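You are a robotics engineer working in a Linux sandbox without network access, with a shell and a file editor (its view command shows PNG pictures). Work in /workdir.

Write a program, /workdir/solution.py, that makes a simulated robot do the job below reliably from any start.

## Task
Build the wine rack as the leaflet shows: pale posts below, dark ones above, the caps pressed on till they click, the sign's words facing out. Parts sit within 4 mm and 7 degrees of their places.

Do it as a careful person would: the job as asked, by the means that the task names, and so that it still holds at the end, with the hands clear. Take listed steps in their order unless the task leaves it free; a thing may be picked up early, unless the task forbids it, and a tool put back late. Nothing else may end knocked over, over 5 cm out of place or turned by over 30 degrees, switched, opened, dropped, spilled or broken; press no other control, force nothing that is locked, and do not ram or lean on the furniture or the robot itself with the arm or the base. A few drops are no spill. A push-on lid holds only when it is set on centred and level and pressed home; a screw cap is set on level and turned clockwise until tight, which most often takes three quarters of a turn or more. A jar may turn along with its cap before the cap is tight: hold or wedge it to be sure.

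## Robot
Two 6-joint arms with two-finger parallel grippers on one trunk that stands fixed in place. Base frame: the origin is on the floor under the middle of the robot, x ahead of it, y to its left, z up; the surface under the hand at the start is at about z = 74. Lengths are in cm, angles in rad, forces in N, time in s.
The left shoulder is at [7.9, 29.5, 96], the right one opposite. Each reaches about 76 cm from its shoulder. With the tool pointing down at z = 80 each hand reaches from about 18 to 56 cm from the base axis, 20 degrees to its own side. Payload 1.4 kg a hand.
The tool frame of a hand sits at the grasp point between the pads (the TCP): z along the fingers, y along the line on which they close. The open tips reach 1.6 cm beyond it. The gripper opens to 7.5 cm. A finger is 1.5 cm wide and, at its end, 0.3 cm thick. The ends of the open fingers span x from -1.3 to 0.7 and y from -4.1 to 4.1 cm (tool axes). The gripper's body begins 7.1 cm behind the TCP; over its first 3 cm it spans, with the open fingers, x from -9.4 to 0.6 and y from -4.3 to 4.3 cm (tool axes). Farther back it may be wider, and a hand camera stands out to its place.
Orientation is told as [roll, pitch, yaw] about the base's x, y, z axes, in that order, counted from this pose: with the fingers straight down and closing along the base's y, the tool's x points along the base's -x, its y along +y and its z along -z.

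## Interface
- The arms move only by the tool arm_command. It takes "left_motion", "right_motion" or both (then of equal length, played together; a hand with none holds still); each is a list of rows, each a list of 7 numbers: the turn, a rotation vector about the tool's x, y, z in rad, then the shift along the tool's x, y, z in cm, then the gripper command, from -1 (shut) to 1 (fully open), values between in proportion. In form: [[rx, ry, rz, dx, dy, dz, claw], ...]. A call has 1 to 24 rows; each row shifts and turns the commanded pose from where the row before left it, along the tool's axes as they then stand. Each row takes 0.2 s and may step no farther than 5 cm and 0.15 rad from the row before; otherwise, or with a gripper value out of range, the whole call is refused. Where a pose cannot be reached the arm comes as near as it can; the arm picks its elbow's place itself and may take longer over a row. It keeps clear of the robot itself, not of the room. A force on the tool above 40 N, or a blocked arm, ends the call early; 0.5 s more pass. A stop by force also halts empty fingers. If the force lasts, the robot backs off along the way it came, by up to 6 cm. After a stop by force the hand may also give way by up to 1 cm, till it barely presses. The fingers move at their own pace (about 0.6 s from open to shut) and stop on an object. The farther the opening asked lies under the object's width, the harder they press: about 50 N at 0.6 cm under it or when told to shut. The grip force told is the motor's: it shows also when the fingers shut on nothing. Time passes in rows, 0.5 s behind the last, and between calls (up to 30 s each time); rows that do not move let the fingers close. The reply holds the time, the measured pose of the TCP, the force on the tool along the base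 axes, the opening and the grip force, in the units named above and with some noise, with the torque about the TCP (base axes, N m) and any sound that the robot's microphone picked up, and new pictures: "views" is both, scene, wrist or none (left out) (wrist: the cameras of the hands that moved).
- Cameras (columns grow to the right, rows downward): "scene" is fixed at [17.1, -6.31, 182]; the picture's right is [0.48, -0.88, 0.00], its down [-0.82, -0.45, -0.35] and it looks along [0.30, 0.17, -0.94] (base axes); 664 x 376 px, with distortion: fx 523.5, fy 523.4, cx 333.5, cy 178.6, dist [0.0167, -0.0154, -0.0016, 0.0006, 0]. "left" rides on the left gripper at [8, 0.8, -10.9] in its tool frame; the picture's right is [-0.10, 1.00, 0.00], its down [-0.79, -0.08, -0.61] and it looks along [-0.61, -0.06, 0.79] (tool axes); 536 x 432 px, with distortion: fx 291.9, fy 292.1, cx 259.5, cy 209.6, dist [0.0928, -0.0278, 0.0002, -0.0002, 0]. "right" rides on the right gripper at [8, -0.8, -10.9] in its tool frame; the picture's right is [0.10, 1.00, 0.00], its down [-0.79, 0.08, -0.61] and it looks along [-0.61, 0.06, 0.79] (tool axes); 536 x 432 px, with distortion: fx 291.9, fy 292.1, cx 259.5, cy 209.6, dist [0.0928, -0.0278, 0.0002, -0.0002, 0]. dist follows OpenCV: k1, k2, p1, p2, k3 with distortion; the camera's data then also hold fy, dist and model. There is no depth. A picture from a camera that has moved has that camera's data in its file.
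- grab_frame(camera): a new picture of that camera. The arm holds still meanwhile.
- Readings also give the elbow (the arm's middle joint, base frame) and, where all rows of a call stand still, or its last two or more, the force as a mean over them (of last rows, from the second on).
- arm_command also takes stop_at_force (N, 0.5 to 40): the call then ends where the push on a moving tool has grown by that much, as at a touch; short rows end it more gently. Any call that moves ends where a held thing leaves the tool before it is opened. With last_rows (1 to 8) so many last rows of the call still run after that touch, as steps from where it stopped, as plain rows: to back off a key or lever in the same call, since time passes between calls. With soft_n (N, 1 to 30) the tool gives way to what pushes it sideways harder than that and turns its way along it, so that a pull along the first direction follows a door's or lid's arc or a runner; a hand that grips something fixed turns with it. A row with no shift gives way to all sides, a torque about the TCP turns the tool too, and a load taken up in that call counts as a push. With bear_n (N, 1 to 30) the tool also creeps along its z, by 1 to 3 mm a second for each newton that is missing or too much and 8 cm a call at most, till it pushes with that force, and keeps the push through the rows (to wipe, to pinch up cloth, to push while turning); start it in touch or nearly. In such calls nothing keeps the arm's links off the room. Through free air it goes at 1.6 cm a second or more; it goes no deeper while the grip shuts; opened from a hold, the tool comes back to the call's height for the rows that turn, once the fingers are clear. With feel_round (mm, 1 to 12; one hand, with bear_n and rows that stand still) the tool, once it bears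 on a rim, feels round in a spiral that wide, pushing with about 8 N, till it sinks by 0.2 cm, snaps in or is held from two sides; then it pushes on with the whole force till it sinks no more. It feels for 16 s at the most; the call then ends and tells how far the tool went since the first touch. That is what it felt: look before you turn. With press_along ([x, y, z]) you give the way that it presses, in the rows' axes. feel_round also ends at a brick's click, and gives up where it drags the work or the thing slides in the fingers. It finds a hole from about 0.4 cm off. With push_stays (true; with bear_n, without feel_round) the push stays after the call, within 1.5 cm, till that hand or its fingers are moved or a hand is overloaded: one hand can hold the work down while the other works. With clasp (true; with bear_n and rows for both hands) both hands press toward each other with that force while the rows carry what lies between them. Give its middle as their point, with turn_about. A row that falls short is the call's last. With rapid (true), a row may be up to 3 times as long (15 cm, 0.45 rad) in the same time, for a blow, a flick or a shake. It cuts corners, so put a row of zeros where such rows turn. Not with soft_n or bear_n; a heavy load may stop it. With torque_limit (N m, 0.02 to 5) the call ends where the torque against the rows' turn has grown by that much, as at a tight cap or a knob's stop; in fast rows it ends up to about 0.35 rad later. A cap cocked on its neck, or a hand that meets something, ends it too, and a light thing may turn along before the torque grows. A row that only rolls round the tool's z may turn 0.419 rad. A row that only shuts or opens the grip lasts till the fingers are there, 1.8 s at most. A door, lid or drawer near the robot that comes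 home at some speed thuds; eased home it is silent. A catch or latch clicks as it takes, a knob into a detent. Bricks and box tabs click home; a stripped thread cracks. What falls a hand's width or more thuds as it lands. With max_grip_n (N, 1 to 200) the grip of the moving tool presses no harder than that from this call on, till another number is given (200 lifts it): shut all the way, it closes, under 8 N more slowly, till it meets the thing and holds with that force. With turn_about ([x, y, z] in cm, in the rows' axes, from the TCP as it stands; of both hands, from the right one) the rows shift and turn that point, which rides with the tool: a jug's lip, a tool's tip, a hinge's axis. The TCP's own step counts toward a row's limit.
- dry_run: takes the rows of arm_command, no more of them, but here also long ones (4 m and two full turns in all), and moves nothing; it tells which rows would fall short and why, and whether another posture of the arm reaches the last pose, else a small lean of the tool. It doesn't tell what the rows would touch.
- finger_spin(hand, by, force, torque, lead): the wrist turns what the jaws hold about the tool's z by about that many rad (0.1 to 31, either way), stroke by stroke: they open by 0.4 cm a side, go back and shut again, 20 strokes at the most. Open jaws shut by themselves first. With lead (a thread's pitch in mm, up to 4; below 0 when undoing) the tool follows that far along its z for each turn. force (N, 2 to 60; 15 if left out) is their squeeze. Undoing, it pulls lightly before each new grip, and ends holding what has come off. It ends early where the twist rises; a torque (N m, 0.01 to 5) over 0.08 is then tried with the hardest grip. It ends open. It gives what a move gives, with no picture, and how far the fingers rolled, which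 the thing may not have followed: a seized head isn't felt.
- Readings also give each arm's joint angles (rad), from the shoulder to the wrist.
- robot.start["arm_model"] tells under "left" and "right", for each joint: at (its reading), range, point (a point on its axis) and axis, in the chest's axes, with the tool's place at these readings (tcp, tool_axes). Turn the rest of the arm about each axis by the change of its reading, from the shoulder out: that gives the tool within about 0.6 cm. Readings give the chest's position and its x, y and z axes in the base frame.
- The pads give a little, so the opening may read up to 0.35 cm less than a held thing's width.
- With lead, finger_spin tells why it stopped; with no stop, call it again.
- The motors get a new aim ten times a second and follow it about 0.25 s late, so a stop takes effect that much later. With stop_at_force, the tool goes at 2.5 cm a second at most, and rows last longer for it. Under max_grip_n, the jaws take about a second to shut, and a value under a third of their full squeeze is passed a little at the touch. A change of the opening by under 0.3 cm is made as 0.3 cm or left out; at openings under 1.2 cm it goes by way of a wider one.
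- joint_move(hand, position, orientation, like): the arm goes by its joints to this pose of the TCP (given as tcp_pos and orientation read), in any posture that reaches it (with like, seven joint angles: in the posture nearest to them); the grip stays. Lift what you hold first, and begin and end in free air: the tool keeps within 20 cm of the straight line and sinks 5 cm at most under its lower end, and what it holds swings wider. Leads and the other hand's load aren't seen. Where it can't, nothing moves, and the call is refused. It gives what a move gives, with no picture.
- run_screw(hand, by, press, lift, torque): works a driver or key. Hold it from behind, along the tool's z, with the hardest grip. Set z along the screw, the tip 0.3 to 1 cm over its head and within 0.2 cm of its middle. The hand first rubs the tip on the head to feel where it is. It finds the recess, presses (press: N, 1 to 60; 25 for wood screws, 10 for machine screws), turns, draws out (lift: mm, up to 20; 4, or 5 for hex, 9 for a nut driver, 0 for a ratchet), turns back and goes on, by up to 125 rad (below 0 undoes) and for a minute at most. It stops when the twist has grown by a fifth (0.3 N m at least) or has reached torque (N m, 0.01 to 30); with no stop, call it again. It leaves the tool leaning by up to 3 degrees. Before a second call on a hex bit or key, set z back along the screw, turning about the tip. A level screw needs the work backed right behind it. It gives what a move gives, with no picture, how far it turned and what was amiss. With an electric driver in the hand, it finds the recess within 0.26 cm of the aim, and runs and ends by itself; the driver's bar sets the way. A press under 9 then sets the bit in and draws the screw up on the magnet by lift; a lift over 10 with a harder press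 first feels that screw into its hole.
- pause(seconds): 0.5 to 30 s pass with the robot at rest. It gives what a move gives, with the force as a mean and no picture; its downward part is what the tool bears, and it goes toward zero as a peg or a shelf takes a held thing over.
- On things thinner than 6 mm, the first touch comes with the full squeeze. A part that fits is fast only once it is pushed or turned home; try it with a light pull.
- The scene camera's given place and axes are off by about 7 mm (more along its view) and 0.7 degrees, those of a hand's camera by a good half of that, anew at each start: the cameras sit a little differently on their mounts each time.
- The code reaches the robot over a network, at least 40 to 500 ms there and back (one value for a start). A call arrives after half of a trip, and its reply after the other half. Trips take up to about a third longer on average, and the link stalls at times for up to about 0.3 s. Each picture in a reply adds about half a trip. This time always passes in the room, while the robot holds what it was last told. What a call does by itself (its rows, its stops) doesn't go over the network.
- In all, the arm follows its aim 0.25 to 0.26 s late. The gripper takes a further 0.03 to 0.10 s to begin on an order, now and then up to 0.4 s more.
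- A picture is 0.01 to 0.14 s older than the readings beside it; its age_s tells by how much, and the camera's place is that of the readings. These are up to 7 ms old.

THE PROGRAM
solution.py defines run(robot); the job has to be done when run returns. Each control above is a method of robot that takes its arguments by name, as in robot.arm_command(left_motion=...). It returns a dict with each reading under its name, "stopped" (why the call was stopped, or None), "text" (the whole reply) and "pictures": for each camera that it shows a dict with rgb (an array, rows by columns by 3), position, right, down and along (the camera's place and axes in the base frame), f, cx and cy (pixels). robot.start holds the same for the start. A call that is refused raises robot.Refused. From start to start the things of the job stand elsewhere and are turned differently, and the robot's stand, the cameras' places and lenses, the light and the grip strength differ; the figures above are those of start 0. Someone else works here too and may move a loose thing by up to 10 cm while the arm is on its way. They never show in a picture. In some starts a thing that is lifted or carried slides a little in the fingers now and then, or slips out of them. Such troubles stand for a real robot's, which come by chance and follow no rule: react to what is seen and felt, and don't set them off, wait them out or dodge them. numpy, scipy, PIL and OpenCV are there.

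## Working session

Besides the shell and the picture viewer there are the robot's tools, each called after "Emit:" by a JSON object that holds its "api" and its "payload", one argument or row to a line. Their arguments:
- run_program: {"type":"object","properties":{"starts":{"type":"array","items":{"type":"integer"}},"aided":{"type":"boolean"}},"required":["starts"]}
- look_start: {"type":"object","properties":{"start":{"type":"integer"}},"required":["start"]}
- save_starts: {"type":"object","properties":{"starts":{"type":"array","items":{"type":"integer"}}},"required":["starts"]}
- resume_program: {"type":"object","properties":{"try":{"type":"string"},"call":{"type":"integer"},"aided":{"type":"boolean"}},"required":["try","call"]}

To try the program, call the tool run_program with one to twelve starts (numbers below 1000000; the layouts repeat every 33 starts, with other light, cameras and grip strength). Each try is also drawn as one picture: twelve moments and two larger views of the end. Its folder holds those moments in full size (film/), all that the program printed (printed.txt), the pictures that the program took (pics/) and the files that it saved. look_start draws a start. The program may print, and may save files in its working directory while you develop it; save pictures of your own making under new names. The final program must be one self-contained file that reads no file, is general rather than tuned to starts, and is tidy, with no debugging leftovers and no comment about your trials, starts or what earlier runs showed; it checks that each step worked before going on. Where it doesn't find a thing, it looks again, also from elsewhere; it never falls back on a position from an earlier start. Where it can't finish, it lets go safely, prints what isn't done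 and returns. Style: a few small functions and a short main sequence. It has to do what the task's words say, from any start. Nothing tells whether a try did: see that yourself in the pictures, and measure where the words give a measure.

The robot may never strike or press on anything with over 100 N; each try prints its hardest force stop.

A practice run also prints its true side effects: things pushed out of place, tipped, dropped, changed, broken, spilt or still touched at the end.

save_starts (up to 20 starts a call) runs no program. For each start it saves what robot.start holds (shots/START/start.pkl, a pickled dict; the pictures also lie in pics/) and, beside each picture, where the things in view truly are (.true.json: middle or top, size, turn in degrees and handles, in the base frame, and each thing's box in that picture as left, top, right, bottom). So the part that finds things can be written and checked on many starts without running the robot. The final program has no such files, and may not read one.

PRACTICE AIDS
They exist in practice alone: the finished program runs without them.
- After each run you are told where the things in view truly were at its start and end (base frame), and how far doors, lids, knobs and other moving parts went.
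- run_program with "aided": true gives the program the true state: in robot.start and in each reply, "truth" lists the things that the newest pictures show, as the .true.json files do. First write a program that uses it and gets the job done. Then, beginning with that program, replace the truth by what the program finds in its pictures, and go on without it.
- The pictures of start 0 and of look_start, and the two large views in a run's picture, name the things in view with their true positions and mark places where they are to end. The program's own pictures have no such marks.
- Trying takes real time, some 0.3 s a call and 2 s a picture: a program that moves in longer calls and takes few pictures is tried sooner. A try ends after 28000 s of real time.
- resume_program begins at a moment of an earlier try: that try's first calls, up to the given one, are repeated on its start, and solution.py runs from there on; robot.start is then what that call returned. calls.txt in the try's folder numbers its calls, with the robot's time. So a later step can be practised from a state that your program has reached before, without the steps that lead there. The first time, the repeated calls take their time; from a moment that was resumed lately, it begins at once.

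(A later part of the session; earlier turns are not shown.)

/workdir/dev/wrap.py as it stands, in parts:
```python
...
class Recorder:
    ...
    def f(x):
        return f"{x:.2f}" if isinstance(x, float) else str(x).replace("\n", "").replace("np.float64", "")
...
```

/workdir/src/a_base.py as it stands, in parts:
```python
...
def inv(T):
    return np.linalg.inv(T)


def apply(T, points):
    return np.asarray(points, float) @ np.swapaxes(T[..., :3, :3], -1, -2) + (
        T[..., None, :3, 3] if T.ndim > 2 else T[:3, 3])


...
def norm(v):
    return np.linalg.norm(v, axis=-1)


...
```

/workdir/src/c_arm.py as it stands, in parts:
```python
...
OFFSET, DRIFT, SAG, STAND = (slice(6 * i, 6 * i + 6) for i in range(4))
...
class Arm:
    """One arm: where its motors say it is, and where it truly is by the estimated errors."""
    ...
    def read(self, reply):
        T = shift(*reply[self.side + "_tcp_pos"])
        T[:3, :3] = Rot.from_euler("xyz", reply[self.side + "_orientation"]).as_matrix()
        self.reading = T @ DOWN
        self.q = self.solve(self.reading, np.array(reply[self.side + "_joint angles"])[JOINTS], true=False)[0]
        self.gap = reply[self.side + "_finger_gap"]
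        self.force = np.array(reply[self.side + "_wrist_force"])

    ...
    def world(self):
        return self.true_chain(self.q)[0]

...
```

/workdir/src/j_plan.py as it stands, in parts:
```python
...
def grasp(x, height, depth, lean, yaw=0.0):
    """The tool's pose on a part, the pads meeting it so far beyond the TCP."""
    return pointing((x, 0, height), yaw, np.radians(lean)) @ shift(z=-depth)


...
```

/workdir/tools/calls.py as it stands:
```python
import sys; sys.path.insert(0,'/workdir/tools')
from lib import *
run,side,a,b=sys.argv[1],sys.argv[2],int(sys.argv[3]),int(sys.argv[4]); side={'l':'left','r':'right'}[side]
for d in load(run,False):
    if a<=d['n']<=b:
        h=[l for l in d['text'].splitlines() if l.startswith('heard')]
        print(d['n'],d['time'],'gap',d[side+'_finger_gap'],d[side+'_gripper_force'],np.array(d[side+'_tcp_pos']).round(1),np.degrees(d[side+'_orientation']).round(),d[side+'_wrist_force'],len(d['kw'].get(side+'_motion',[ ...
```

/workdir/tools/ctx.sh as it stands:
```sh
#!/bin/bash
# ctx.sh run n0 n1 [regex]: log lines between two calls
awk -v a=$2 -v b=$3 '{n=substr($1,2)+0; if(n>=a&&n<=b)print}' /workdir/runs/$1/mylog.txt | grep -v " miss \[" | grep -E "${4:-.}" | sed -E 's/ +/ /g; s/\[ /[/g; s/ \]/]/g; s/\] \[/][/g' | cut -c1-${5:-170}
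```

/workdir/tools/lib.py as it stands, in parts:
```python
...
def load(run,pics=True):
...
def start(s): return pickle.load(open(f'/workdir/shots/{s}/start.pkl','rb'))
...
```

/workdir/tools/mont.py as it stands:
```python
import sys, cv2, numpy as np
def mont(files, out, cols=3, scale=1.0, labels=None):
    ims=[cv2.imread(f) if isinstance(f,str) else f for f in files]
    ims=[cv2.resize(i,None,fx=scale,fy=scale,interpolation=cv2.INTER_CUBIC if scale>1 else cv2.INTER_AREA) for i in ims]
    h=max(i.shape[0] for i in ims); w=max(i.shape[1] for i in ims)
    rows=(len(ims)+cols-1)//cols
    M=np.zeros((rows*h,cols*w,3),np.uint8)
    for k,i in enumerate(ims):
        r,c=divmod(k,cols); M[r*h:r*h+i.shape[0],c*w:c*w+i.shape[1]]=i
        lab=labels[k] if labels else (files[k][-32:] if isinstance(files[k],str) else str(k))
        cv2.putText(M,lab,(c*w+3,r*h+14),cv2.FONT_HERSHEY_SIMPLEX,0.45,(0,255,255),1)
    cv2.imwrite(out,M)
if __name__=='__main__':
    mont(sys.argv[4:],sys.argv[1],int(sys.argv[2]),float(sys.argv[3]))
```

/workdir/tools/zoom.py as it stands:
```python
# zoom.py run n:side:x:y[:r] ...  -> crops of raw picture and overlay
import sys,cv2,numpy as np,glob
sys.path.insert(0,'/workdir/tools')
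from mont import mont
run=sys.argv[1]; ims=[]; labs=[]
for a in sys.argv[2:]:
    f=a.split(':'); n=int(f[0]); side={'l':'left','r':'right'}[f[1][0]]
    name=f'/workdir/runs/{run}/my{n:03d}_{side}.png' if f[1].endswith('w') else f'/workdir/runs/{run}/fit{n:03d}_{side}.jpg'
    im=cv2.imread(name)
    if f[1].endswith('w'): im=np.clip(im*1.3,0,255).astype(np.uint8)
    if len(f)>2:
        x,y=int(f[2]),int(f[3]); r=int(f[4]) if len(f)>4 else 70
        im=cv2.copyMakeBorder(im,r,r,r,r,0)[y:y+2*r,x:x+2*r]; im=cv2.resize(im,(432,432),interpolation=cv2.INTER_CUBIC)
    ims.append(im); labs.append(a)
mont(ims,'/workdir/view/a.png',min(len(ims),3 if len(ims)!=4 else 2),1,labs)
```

View /workdir/view/a.png

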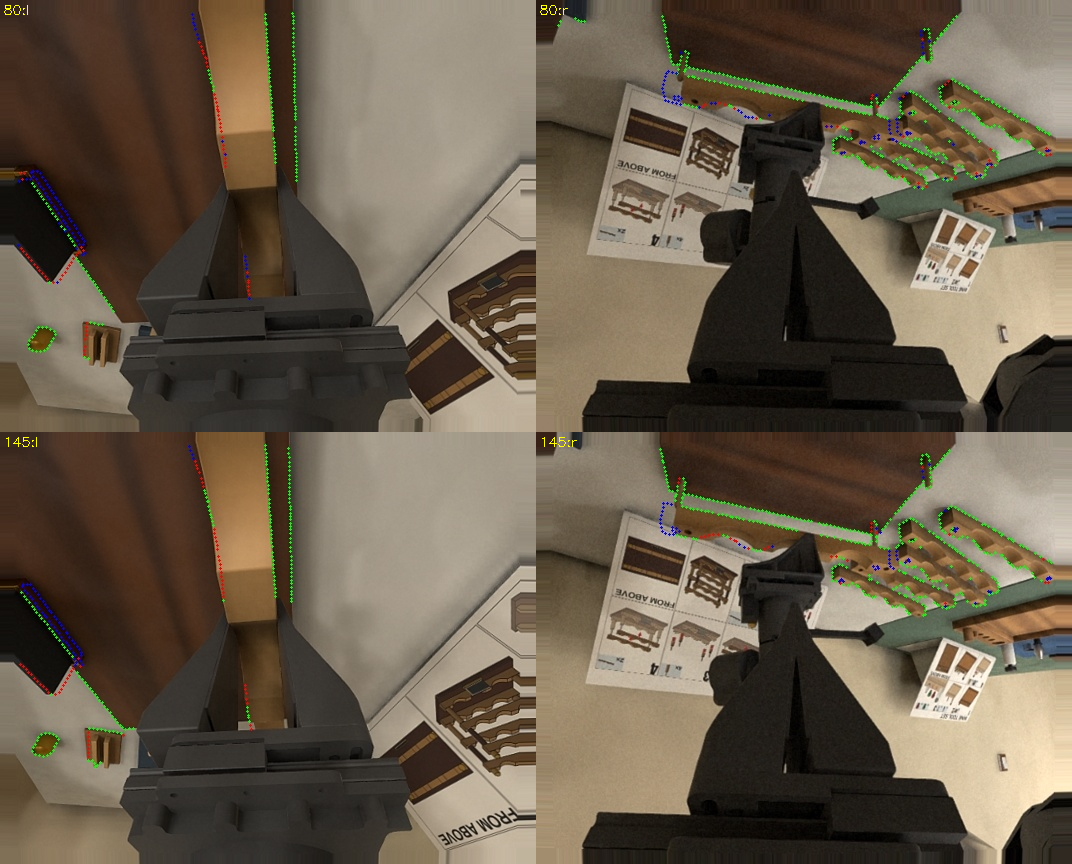

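```bash
cd /workdir; ls runs/020_start6 | grep -E "fit0[6-7]" | tr '\n' ' '; tools/ctx.sh 020_start4 62 168 "CARRY|gripped|TROUBLE|look:|push|SEATED|viewp" 150 | cut -c1-130| awk 'NR<7||/CARRY|TROUBLE|gripped|viewp|SEATED/'; tools/ctx.sh 020_start1 246 329 "CARRY|gripped|TROUBLE|look:|push|SEATED|viewp|found" 150 | head -16; python3 tools/zoom.py 020_start6 $(ls runs/020_start6 | grep -E "fit06[3-9]" | sed -E 's/fit0*([0-9]+)_(.).*/\1:\2/')
```

```text
fit060_left.jpg fit060_right.jpg fit066_left.jpg fit075_left.jpg fit075_right.jpg [63 154s] viewpoint right [105. 25.] 44.00 [True True]
[66 160s] look: change [[-0.17 0.39 0.31][-0.02 0.39 0.]] share 0.86 grip [0.32 -0. -0.09 0. 0.01 -0.]
[71 167s] look: change [[-0.06 0.09 0.06][-0.03 0.09 -0.04]] share 0.86 grip [0.36 -0.01 -0.09 0. 0.01 -0.]
[78 180s] push 3 [[0.09 0.04 0.08][-0.02 0.04 0.07]][0.2 0.4 1.3] 
[79 181s] SEATED? [[0.08 0.19 0.45][-0.03 0.2 -0.14]] share 0.91 grip [0.44 -0. -0.13 0. 0.03 0.]
[82 185s] look: change [[-0.07 -0.08 -0.17][-0.02 -0.08 0.14]] share 0.86 grip [0.38 -0.01 -0.11 0. 0.02 0.]
[94 205s] SEATED? [[0.07 0.17 0.51][-0.03 0.18 -0.15]] share 0.91 grip [0.43 -0. -0.13 0. 0.04 0.]
[109 228s] SEATED? [[0.08 0.14 0.46][-0.02 0.15 -0.14]] share 0.92 grip [0.41 -0. -0.13 0. 0.04 0.]
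[110 230s] TROUBLE the rail does not go on
[119 247s] CARRY rail [24.05 47.04 74.] to [42.63 12.7 75.78] left grasp 8 way 0 cost 2.45 1.66
[124 253s] gripped rail 2.15 [-0.02 -0.07 0.06 -0. -0. -0.]
[127 262s] viewpoint right [105. 25.] 44.00 [True True]
[143 287s] SEATED? [[0.06 0.21 0.45][-0.03 0.22 -0.11]] share 0.88 grip [0.48 -0. -0.12 0. -0.03 0.]
[156 307s] SEATED? [[0.03 0.14 0.45][-0.02 0.15 -0.1]] share 0.89 grip [0.47 -0. -0.15 0. -0.02 0.]
[167 325s] SEATED? [[0.06 0.16 0.56][-0.02 0.17 -0.2]] share 0.89 grip [0.49 -0. -0.14 0. -0.01 0.]
[168 327s] TROUBLE the rail does not go on
[248 490s] viewpoint left [60. 37.] 29.00 [False True True True True True True True True]
[250 494s] viewpoint left [-30. 25.] 22.00 [True True False True True True True True True]
[252 499s] found [('rail', [42.0, 49.0], (0.57))]
[252 499s] found []
[252 499s] found []
[252 499s] found []
[252 499s] found []
[252 499s] found []
[252 499s] found []
[252 499s] CARRY rail [42.22 49.39 74.] to [44.59 8.84 85.94] left grasp 5 way 9 cost 1.43 0.06
[257 509s] gripped rail 2.18 [-0.03 -0.2 -0.05 0. 0. -0.]
[260 518s] viewpoint right [45. 37.] 36.00 [True True]
[263 524s] look: change [[-0.24 0.36 0.3][-0.1 0.43 -1.2]] share 0.54 grip [0.36 -0.01 0.13 -0. 0.06 -0.]
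[268 531s] look: change [[-0.05 0.13 -0.02][-0.01 0.14 -0.06]] share 0.58 grip [0.44 -0.01 0.11 -0. 0.06 -0.]
[273 539s] look: change [[-0.05 0.07 -0.01][-0.03 0.07 0.01]] share 0.57 grip [0.49 -0.01 0.09 -0. 0.05 -0.]
[285 558s] look: change [[-0.06 0.08 0.17][-0.02 0.1 -0.15]] share 0.57 grip [0.55 -0.01 0.06 -0. 0.07 -0.]
```

View /workdir/view/a.png

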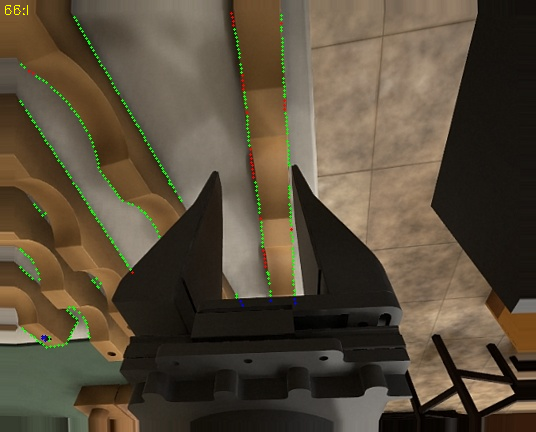

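```bash
cd /workdir; cat > tools/truth.py <<'E'
import sys; sys.path.insert(0,'/workdir/tools')
from lib import *
run,name=sys.argv[1:3]; ns=list(map(int,sys.argv[3:]))
for d in load(run,False):
    if d['n'] in ns:
        for t in d.get('truth') or []:
            if name in t['name']: print(d['n'],t['name'],t['centre'],t['foot_top_z'],t['yaw'],t.get('size'),t.get('tilt',''))
E
python3 tools/truth.py 020_start4 rail 79 94 143 | awk '$4 ~ /^\[4[23]\./' ; tools/ctx.sh 020_start3 30 93 "CARRY|gripped|TROUBLE|look:|push|SEATED|viewp|PROBE" 150;  python3 tools/truth.py 020_start3 sign 55 56 57 58 59 60 61 62 63 64 65 66 67 68 69 70 71 72 73 74 75
```

```text
79 scalloped rail [42.6, 12.7, 77.2] [75.8, 78.6] 90.0 [31.2, 2.2, 2.8] 1
94 scalloped rail [42.6, 12.6, 77.2] [75.8, 78.6] 90.0 [31.2, 2.2, 2.8] 0
143 scalloped rail [42.6, 12.7, 77.2] [75.8, 78.6] 90.0 [31.2, 2.2, 2.8] 0
[34 86s] CARRY sign [37.1 -22.1 74.4] to [46. 11.47 75.72] right grasp 19 way 0 cost 1.84 1.50
[42 103s] gripped sign 0.50 [-0.01 0.04 0.12 -0. -0. 0.]
[45 111s] viewpoint left [-90. 25.] 36.00 [True True]
[48 117s] look: change [[0.19 -0.04 -0.12][0.2 -0.09 -0.22]] share 0.76 grip [-0.1 -0.01 0.23 -0. -0.01 -0.]
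[53 125s] look: change [[-0.01 -0.03 -0.06][-0. -0.02 -0.06]] share 0.80 grip [-0.09 -0.01 0.22 -0. -0.01 -0.]
[55 129s] PROBE sign 0 [[0.03 0.03 0.44][0.04 0.01 0.41]][0. 0.]
[57 134s] push 3 [[0.43 0.49 1.03][0.42 0.42 0.96]][0.3 0.8 3.1] 
[58 134s] SEATED? [[0.24 0.76 1.03][0.22 0.66 1.]] share 0.88 grip [-0.15 -0.01 0.22 -0. -0.01 -0.]
[61 139s] look: change [[-0.15 0.11 0.01][-0.15 0.1 -0.01]] share 0.63 grip [-0.1 -0.01 0.15 -0. -0.01 -0.]
[66 146s] look: change [[-0.06 0.05 -0.04][-0.06 0.05 -0.05]] share 0.74 grip [-0.09 -0.01 0.14 -0. -0.01 -0.]
[68 150s] PROBE sign 0 [[0.13 -0.08 0.34][0.13 -0.06 0.33]][0. 0.]
[70 155s] push 3 [[0.32 0.39 1.01][0.32 0.37 0.96]][-3.1 -1.5 1.7] 
[71 156s] SEATED? [[0.2 0.58 1.02][0.19 0.54 1.]] share 0.77 grip [-0.13 -0.01 0.14 -0. -0.01 -0.]
[74 160s] look: change [[-0.14 0.11 0.02][-0.13 0.11 -0.01]] share 0.78 grip [-0.09 -0.01 0.09 -0. -0.01 -0.]
[77 164s] look: change [[-0. 0.02 0.04][0. 0.03 0.01]] share 0.77 grip [-0.09 -0.01 0.09 -0. -0.02 -0.]
[81 171s] PROBE sign 0 [[0.24 0.14 1.08][0.25 0.15 1.]][0. 0.]
[84 176s] PROBE sign 1 [[0.12 -0.01 1.02][0.12 0. 1.]][0. 0.]
[89 184s] PROBE sign 2 [[-0.03 -0.14 0.25][-0.02 -0.09 0.24]][0.01 -0.07]
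[91 189s] push 3 [[0.31 0.65 1.02][0.31 0.62 0.94]][-2.8 -3.3 0.9] 
[92 190s] SEATED? [[0.23 0.81 1.][0.22 0.79 0.99]] share 0.90 grip [-0.14 -0.01 0.14 0. -0.01 0.]
[93 192s] TROUBLE the sign does not go on
55 slate sign [45.7, 11.4, 78.9] [76.2, 81.5] 171.0 [7.0, 0.6, 4.2] 10
56 slate sign [45.4, 12.1, 78.9] [76.8, 81.0] 172.0 [7.0, 0.6, 4.2] 1
57 slate sign [45.5, 12.1, 78.9] [76.8, 81.0] 172.0 [7.0, 0.6, 4.2] 1
58 slate sign [45.5, 12.1, 78.9] [76.8, 81.0] 172.0 [7.0, 0.6, 4.2] 1
59 slate sign [45.3, 11.4, 79.0] [76.8, 81.1] 172.0 [7.0, 0.6, 4.2] 1
60 slate sign [45.5, 11.2, 80.0] [77.4, 82.7] 171.0 [7.0, 0.6, 4.2] 9
61 slate sign [45.5, 11.2, 80.0] [77.4, 82.7] 171.0 [7.0, 0.6, 4.2] 9
62 slate sign [45.8, 11.5, 80.3] [77.7, 83.0] 171.0 [7.0, 0.6, 4.2] 10
63 slate sign [45.6, 11.2, 79.7] [77.0, 82.3] 171.0 [7.0, 0.6, 4.2] 10
64 slate sign [45.7, 11.7, 80.0] [77.3, 82.6] 171.0 [7.0, 0.6, 4.2] 9
65 slate sign [45.6, 11.3, 79.6] [76.9, 82.2] 171.0 [7.0, 0.6, 4.2] 9
66 slate sign [45.6, 11.3, 79.6] [76.9, 82.2] 171.0 [7.0, 0.6, 4.2] 9
67 slate sign [45.7, 11.4, 79.5] [76.9, 82.2] 171.0 [7.0, 0.6, 4.2] 9
68 slate sign [45.7, 11.4, 78.8] [76.1, 81.4] 171.0 [7.0, 0.6, 4.2] 9
69 slate sign [45.5, 12.0, 78.9] [76.8, 81.0] 171.0 [7.0, 0.6, 4.2] 1
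70 slate sign [45.5, 12.0, 78.9] [76.8, 81.0] 172.0 [7.0, 0.6, 4.2] 1
71 slate sign [45.5, 12.0, 78.9] [76.8, 81.0] 172.0 [7.0, 0.6, 4.2] 1
72 slate sign [45.6, 12.1, 80.4] [78.3, 82.5] 172.0 [7.0, 0.6, 4.2] 1
73 slate sign [45.4, 11.4, 80.0] [77.4, 82.7] 171.0 [7.0, 0.6, 4.2] 9
74 slate sign [45.4, 11.4, 80.0] [77.4, 82.7] 171.0 [7.0, 0.6, 4.2] 9
75 slate sign [45.8, 11.4, 79.7] [77.1, 82.4] 171.0 [7.0, 0.6, 4.2] 10
```

```bash
cd /workdir; tools/ctx.sh 020_start0 530 594 "CARRY|gripped|TROUBLE|look:|push|SEATED|viewp|PROBE" 150 | tail -22; tools/ctx.sh 020_start4 330 343 "CARRY|TROUBLE|move" 150;tools/ctx.sh 020_start19 195 206 "CARRY|TROUBLE|move" 150; tools/ctx.sh 020_start9 478 500 "CARRY|TROUBLE|found.*cap" 150; tools/ctx.sh 020_start1 600 620 "CARRY|TROUBLE|found.*cap" 150; tools/ctx.sh 020_start10 318 335 "CARRY|TROUBLE|found.*post" 150
```

```text
[530 1274s] PROBE cap 1 [[1.45 1.01 2.17][1.45 1.01 2.17]][0. 0.]
[535 1285s] PROBE cap 2 [[1.66 1.14 2.12][1.66 1.14 2.12]][0.01 -0.07]
[536 1286s] look: change [[0.09 0.16 0.08][0.09 0.16 0.08]] share 0.18 grip [0.17 -0.01 0.23 0. 0. -0.]
[541 1296s] look: change [[-0. 0.11 -0.07][-0. 0.11 -0.07]] share 0.19 grip [0.14 -0.01 0.31 0. -0. -0.]
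[546 1308s] PROBE cap 3 [[1.38 0.9 2.06][1.38 0.9 2.06]][0.06 0.08]
[551 1318s] PROBE cap 4 [[1.59 0.97 2.04][1.59 0.97 2.04]][-0.12 -0.02]
[556 1329s] PROBE cap 5 [[1.42 1.03 2.04][1.42 1.03 2.04]][0.12 -0.08]
[557 1330s] look: change [[0.08 0.21 0.08][0.08 0.21 0.08]] share 0.22 grip [0.15 -0.01 0.36 0. -0. -0.]
[562 1340s] look: change [[0.02 0.12 -0.06][0.02 0.12 -0.06]] share 0.21 grip [0.1 -0.02 0.44 0. -0.01 -0.]
[567 1351s] PROBE cap 6 [[1.34 1.1 1.98][1.34 1.1 1.98]][-0.04 0.15]
[572 1362s] PROBE cap 7 [[1.16 0.86 1.96][1.16 0.86 1.96]][-0.08 -0.15]
[577 1372s] PROBE cap 8 [[1.06 0.85 1.96][1.06 0.85 1.96]][0.17 0.06]
[578 1373s] look: change [[0.12 0.16 0.06][0.12 0.16 0.06]] share 0.26 grip [0.09 -0.01 0.52 0. -0. -0.]
[583 1383s] look: change [[0.02 -0.03 -0.33][0.02 -0.03 -0.33]] share 0.79 grip [0.3 -0.02 0.78 0. -0.02 -0.]
[588 1393s] look: change [[0.12 -0. -0.06][0.12 -0. -0.06]] share 0.74 grip [0.27 -0.02 0.86 0. -0.01 -0.]
[592 1402s] PROBE cap 9 [[0.64 0.52 1.57][0.64 0.52 1.57]][-0.18 0.08]
[592 1402s] TROUBLE the cap does not go on
[334 622s] CARRY pale post [44.02 -26.37 74.81] to [30.57 -1.28 78.55] right grasp 2 way 14 cost 1.14 0.18
[334 622s] move right 2 [43.65 -24.15 84.31]
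[340 633s] move right 1 [30.56 -1.29 87.75]
[342 640s] move left 1 [44.81 6.27 87.66]
[343 642s] TROUBLE a pose was out of reach
[195 410s] CARRY cap [55.95 1.15 73.99] to [21.5 11. 74.] right grasp 3 way 0 cost 2.15 1.81
[195 410s] move left 1 [25.45 33.99 102.66]
[197 417s] move right 2 [53.46 1.14 80.12]
[203 428s] move right 2 [21.57 10.63 79.16]
[206 435s] TROUBLE a pose was out of reach
[483 999s] CARRY cap [48.46 -39.45 74.] to [26.29 -3.7 98.93] right grasp 2 way 14 cost 1.27 1.46
[485 1006s] TROUBLE the cap is not where it was
[492 1020s] found [('cap', [58.0, -40.0], (0.88))]
[492 1020s] CARRY cap [58.06 -40.18 74.] to [26.29 -3.69 98.93] right grasp 2 way 0 cost 1.45 1.46
[606 1184s] CARRY cap [48.56 -29.66 74.8] to [38.82 -8.67 98.98] right grasp 2 way 14 cost 1.60 1.81
[609 1192s] TROUBLE the cap is not where it was
[616 1205s] found [('cap', [49.0, -31.0], (0.1))]
[616 1205s] found [('cap', [48.0, -30.0], (0.44))]
[616 1205s] CARRY cap [48.34 -29.82 74.8] to [38.82 -8.65 98.99] right grasp 2 way 16 cost 1.60 1.82
[323 737s] CARRY dark post [48.81 -28.18 74.8] to [45.29 -9.23 88.75] right grasp 1 way 4 cost 0.36 0.41
[325 744s] TROUBLE the dark post is not where it was
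[333 763s] found [('dark post', [49.0, -28.0], (0.91))]
[333 763s] CARRY dark post [48.52 -27.74 74.81] to [45.3 -9.24 88.75] right grasp 2 way 4 cost 0.63 0.09
```

```bash
cd /workdir; python3 - <<'E'
import sys; sys.path.insert(0,'/workdir/tools')
from lib import *
for run,n in (('020_start4',343),('020_start19',206)):
    L=load(run,False); print([l[:330] for l in L[n]['text'].splitlines() if 'reach' in l], L[n]['left_tcp_pos'],L[n]['right_tcp_pos'],L[n]['left_joint angles'],L[n]['right_joint angles'])
E
tools/ctx.sh 020_start0 505 530 "CARRY|gripped|TROUBLE|look:|push|SEATED|viewp|PROBE|move|hover" 150; python3 tools/calls.py 020_start0 r 520 530;  python3 tools/zoom.py 020_start0 536:l 536:r 583:r; cp view/a.png view/b.png; python3 tools/zoom.py 020_start1 609:r; cp view/a.png view/c.png; python3 tools/zoom.py 020_start10 325:r; python3 -c "
import cv2,numpy as np
a,b,c=[cv2.imread(f'view/{x}.png') for x in 'abc']
cv2.imwrite('view/a.png',cv2.resize(np.vstack([b,np.hstack([c,a,a*0])]),None,fx=.8,fy=.8,interpolation=cv2.INTER_AREA))"
```

```text
['left hand out of reach, approached as far as the arm can: row 7 (row 7: the arm would meet the other arm; short by 2.2 cm and 0.105 rad)'] [35.23, 9.11, 97.3] [30.39, -1.2, 87.74] [0.44, 0.223, 0.0, 1.639, 1.079, 0.963, -0.997] [0.77, 0.433, 0.0, 1.702, 0.96, 1.096, -1.443]
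["right hand out of reach, approached as far as the arm can: row 4 (row 4: the arm would meet the robot's body; short by 0.5 cm and 0.0 rad)"] [24.87, 33.95, 102.06] [20.95, 11.11, 77.62] [-0.19, -0.257, 0.0, 1.869, 1.381, 1.541, -0.183] [1.173, 0.637, 0.0, 1.869, 0.202, 1.307, -0.532]
[509 1228s] gripped cap 2.06 [0.06 -0.01 -0.12 0. 0. 0.]
[510 1230s] move right 3 [43.6 -4.66 104.73]
[511 1235s] viewpoint left [-45. 25.] 36.00 [True True]
[511 1235s] move left 1 [29.74 8.47 114.17]
[515 1243s] look: change [[-0.06 0.18 -0.17][-0.06 0.18 -0.17]] share 0.11 grip [0.05 -0. 0.09 0. -0. -0.]
[520 1253s] look: change [[-0.02 0.04 -0.11][-0.02 0.04 -0.11]] share 0.18 grip [0.13 -0.01 0.19 0. 0. -0.]
[524 1262s] hover [[0.37 0.21 2.19][0.37 0.21 2.19]]
[525 1264s] PROBE cap 0 [[1.47 0.87 2.16][1.47 0.87 2.16]][0. 0.]
[529 1272s] hover [[0.56 0.36 2.21][0.56 0.36 2.21]]
[530 1274s] PROBE cap 1 [[1.45 1.01 2.17][1.45 1.01 2.17]][0. 0.]
520 1252.6 gap 2.03 50.0 [ 43.3  -4.  103.4] [ -1. -30.  47.] [1.8, 1.1, 5.8] 1 
521 1255.4 gap 2.03 49.7 [ 43.4  -4.  103.4] [ -1. -30.  47.] [1.4, 0.9, 4.8] 5 
522 1257.4 gap 2.03 49.5 [ 43.2  -4.1 103.3] [ -1. -30.  46.] [1.5, 2.3, 6.5] 5 
523 1259.5 gap 2.03 49.7 [ 43.5  -3.9 103.3] [ -0. -30.  46.] [1.1, 1.3, 7.3] 5 
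524 1261.5 gap 2.03 50.2 [ 43.5  -3.9 103.3] [ -1. -30.  47.] [1.0, 1.0, 7.1] 5 
525 1263.9 gap 2.03 50.8 [ 44.4  -3.3 103.2] [ -2. -35.  47.] [1.2, 1.1, 9.8] 7 
526 1266.1 gap 2.03 49.8 [ 43.5  -3.9 103.3] [ -1. -31.  47.] [2.2, 2.2, 8.9] 6 
527 1268.1 gap 2.03 49.8 [ 43.5  -3.9 103.3] [ -1. -30.  47.] [-0.7, 0.2, 6.2] 5 
528 1270.0 gap 2.03 50.4 [ 43.6  -3.7 103.3] [ -1. -30.  47.] [1.9, 1.1, 7.5] 5 
529 1272.0 gap 2.03 49.9 [ 43.6  -3.7 103.3] [ -1. -31.  47.] [2.3, 1.4, 7.3] 5 
530 1274.4 gap 2.03 50.0 [ 44.4  -3.1 103.2] [ -1. -35.  47.] [1.8, 1.0, 8.5] 7 
```

View /workdir/view/a.png

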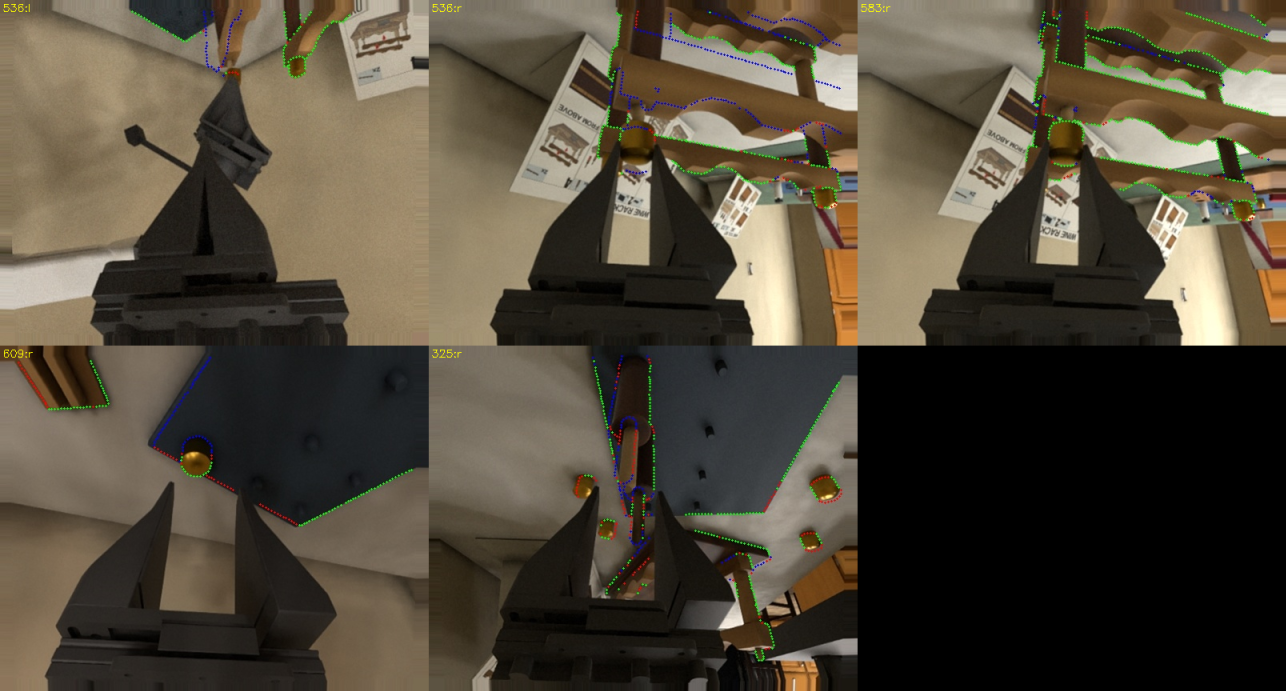

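```bash
cd /workdir; cat > tools/slides.py <<'E'
import sys; sys.path.insert(0,'/workdir/tools')
from lib import *
import re
NAME={'rail':'scalloped rail','pale post':'pale post','dark post':'dark post','cap':'brass cap','sign':'slate sign'}
for run in sys.argv[1:]:
    L=load(run,False); txt=open(f'/workdir/runs/{run}/mylog.txt').read(); E=pickle.loads(b'\x80\x04N.'); est={}
    with open(f'/workdir/runs/{run}/est.pkl','rb') as f:
        while True:
            try: n,parts,arms=pickle.load(f); est[n]=arms
            except EOFError: break
    arms=[Arm(s,start(0)|{'arm_model':L[0]['arm_model']}) for s in('left','right')]; out=[]
    for a in arms: a.errors=np.zeros(24)
    last=max(est); 
    for a,e in zip(arms,est[last]): a.errors=e[0].copy(); a.errors[DRIFT]=0
    for m in re.finditer(r'CARRY (\w+( post)?) .*? (left|right) grasp(?:(?!CARRY).)*?\[(\d+) \d+s\] gripped \w+( post)? ([\d.]+)',txt,re.S):
        kind,side,n=m.group(1),m.group(3),int(m.group(4)); a=arms[side=='right']; P=[]
        for d in L[n:]:
            if d[side+'_finger_gap']>float(m.group(6))+.5 or d[side+'_finger_gap']<.2: break
            a.read(d); W=a.world(); c=[apply(inv(W),t['centre']) for t in d.get('truth') or [] if t['name']==NAME[kind]]
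            c=[x for x in c if norm(x)<7]
            if c: P.append(min(c,key=lambda x:norm(x-(P[0] if P else 0))))
        if len(P)>2:
            J=np.diff(P,axis=0); i=norm(J[:,[0,2]]).argmax()
            if norm(J[i,[0,2]])>.55: out.append(f'{kind[:2]}@{n}+{i+1}:{J[i].round(1)}')
    print(run,*out)
E
python3 tools/slides.py 020_start{4,10,3,0,9,1,6,19} 017_start25; grep -h "gripped cap" runs/020_*/mylog.txt | awk '{printf "%s ",$5}'
```

```text
020_start4 pa@321+2:[-0.6 -0.1  0.1] pa@339+2:[-0.5 -0.3  0.3] da@484+2:[-0.5 -0.2  0.4] da@506+2:[-0.5 -0.2  0.4]
020_start10 pa@123+2:[ 0.5  0.  -0.5] ra@258+2:[-0.6 -0.4  0.2] da@284+2:[-0.3 -0.1  0.7] da@305+2:[-0.4  0.2  0.5]
020_start3 si@42+53:[-0.9  0.4  0.6] si@106+2:[ 0.8 -0.3 -0.4] pa@286+2:[-0.7  0.3  0.5] ra@310+2:[-4.2 -4.2 -2. ] da@435+2:[-0.5  0.1  0.4] ra@487+2:[ 0.7 -0.9  0.3] ca@596+2:[-0.9  0.3 -0.2]
020_start0 ra@114+2:[ 0.6 -1.7 -0.2] pa@172+2:[ 0.7  0.1 -0.6] pa@214+2:[-1.2  0.2  0.6] ra@239+2:[ 1.3 -1.6  0.9] ra@272+2:[ 0.7 -1.7 -0.2] da@294+2:[-0.7  0.5  0.6] da@318+2:[-0.5  0.9  0.9] da@344+2:[-0.7  0.8  1. ] ra@392+2:[ 0.6 -1.8 -0.3] ra@415+2:[ 1.1 -1.6  0.3]
020_start9 pa@127+2:[ 1.   1.3 -0.9] pa@149+2:[ 1.1  0.1 -0.7] pa@169+2:[ 1.5  1.2 -0.2] da@271+2:[ 0.5  0.5 -0.5]
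020_start1 ra@101+2:[ 2.  -2.7  0.2] ra@125+2:[ 1.6 -2.7 -0.5] pa@153+2:[-1.   0.6  0.7] pa@198+2:[-1.7  0.8  1.9] pa@220+2:[-1.9 -0.8  0.9] ra@257+2:[ 2.3 -2.6 -0.1] ra@344+2:[ 2.1 -2.6 -0.7] ra@371+2:[ 2.  -2.5 -0.4] da@445+2:[ 0.5  0.4 -0.5] da@470+2:[ 0.9 -1.3 -0.6] ra@494+2:[ 2.  -2.6 -1. ] ra@514+2:[ 0.6 -2.8 -0.4]
020_start6
020_start19 ra@76+2:[ 0.7 -1.  -0. ] pa@179+2:[-0.5 -0.3  0.7] ra@311+2:[0.5 1.  1.1] ra@338+2:[ 0.6 -1.   0. ] da@383+2:[-0.5 -0.1  0.5] da@409+2:[ 0.6 -0.4 -0.5] da@428+2:[ 0.7 -0.5 -0.4]
017_start25 ra@66+24:[-0.6 -0.5 -0.5] ra@123+2:[-0.6  0.   0.1] ra@263+2:[-0.9  0.1  0.1] ra@290+2:[-1.  -0.1  0.2] ra@442+2:[-1.  -0.   0.6]
2.06 2.06 2.06 2.06 2.06 2.06 2.05 2.05 2.08 2.05 2.05 2.05 2.05 2.04 2.05 2.08 2.05 2.03 2.06 2.06 2.06 2.09 2.08 2.04 2.04 2.07 2.07 
```

```bash
cd /workdir; tools/ctx.sh 020_start0 609 617 "found.*cap|viewp"; tools/ctx.sh 020_start4 529 566 "found.*rail|CARRY" ; ls runs/020_start0 | grep -E "fit6[1-9]" | tr '\n' ' '; ls runs/020_start4 | grep -E "fit5[3-4]" | tr '\n' ' '; python3 - <<'E'
import cv2,numpy as np,glob
def row(run,ns):
    fs=[f for f in sorted(glob.glob(f'/workdir/runs/{run}/my*.png')) if ns[0]<=int(f.split('/')[-1][2:5])<=ns[1]][:3]
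    ims=[np.clip(cv2.imread(f)*1.3,0,255).astype(np.uint8)[:300] for f in fs]; ims+=[ims[0]*0]*(3-len(ims)); return np.hstack(ims)
cv2.imwrite('/workdir/view/a.png',cv2.resize(np.vstack([row('020_start0',(610,617)),row('020_start4',(529,540)),row('020_start19',(239,250))]),None,fx=.85,fy=.85,interpolation=cv2.INTER_AREA))
E
```

```text
[611 1441s] viewpoint right [75. 12.] 29.00 [True True True True True True True True True]
[613 1448s] viewpoint right [30. 25.] 22.00 [False True False True True True True True True]
[615 1453s] found [('cap', [75.0, 9.0], (0.37))]
[615 1453s] found [('cap', [74.0, 8.0], (0.26))]
[615 1453s] found [('cap', [76.0, 10.0], (0.5))]
[535 1008s] found [('rail', [50.0, 49.0], (0.24))]
[537 1016s] found [('rail', [52.0, 54.0], (0.15))]
[537 1016s] found [('rail', [50.0, 49.0], (0.15))]
[537 1016s] found [('rail', [53.0, 45.0], (0.06))]
[542 1032s] found [('rail', [52.0, 54.0], (0.11))]
[556 1068s] found [('rail', [21.0, 39.0], (0.0))]
[556 1068s] found [('rail', [21.0, 40.0], (0.0))]
[556 1068s] found [('rail', [52.0, 50.0], (0.11))]
[558 1077s] found [('rail', [21.0, 39.0], (0.0))]
[558 1077s] found [('rail', [21.0, 40.0], (0.0))]
[558 1077s] found [('rail', [52.0, 51.0], (0.29))]
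[564 1096s] found [('rail', [51.0, 51.0], (0.47))]
[564 1096s] CARRY rail [50.76 50.77 74.] to [42.82 12.56 96.21] left grasp 7 way 9 cost 2.28 0.98
fit613_right.jpg fit615_right.jpg fit533_left.jpg fit535_left.jpg fit537_left.jpg fit540_right.jpg fit542_right.jpg fit544_right.jpg fit547_right.jpg fit549_right.jpg 
```

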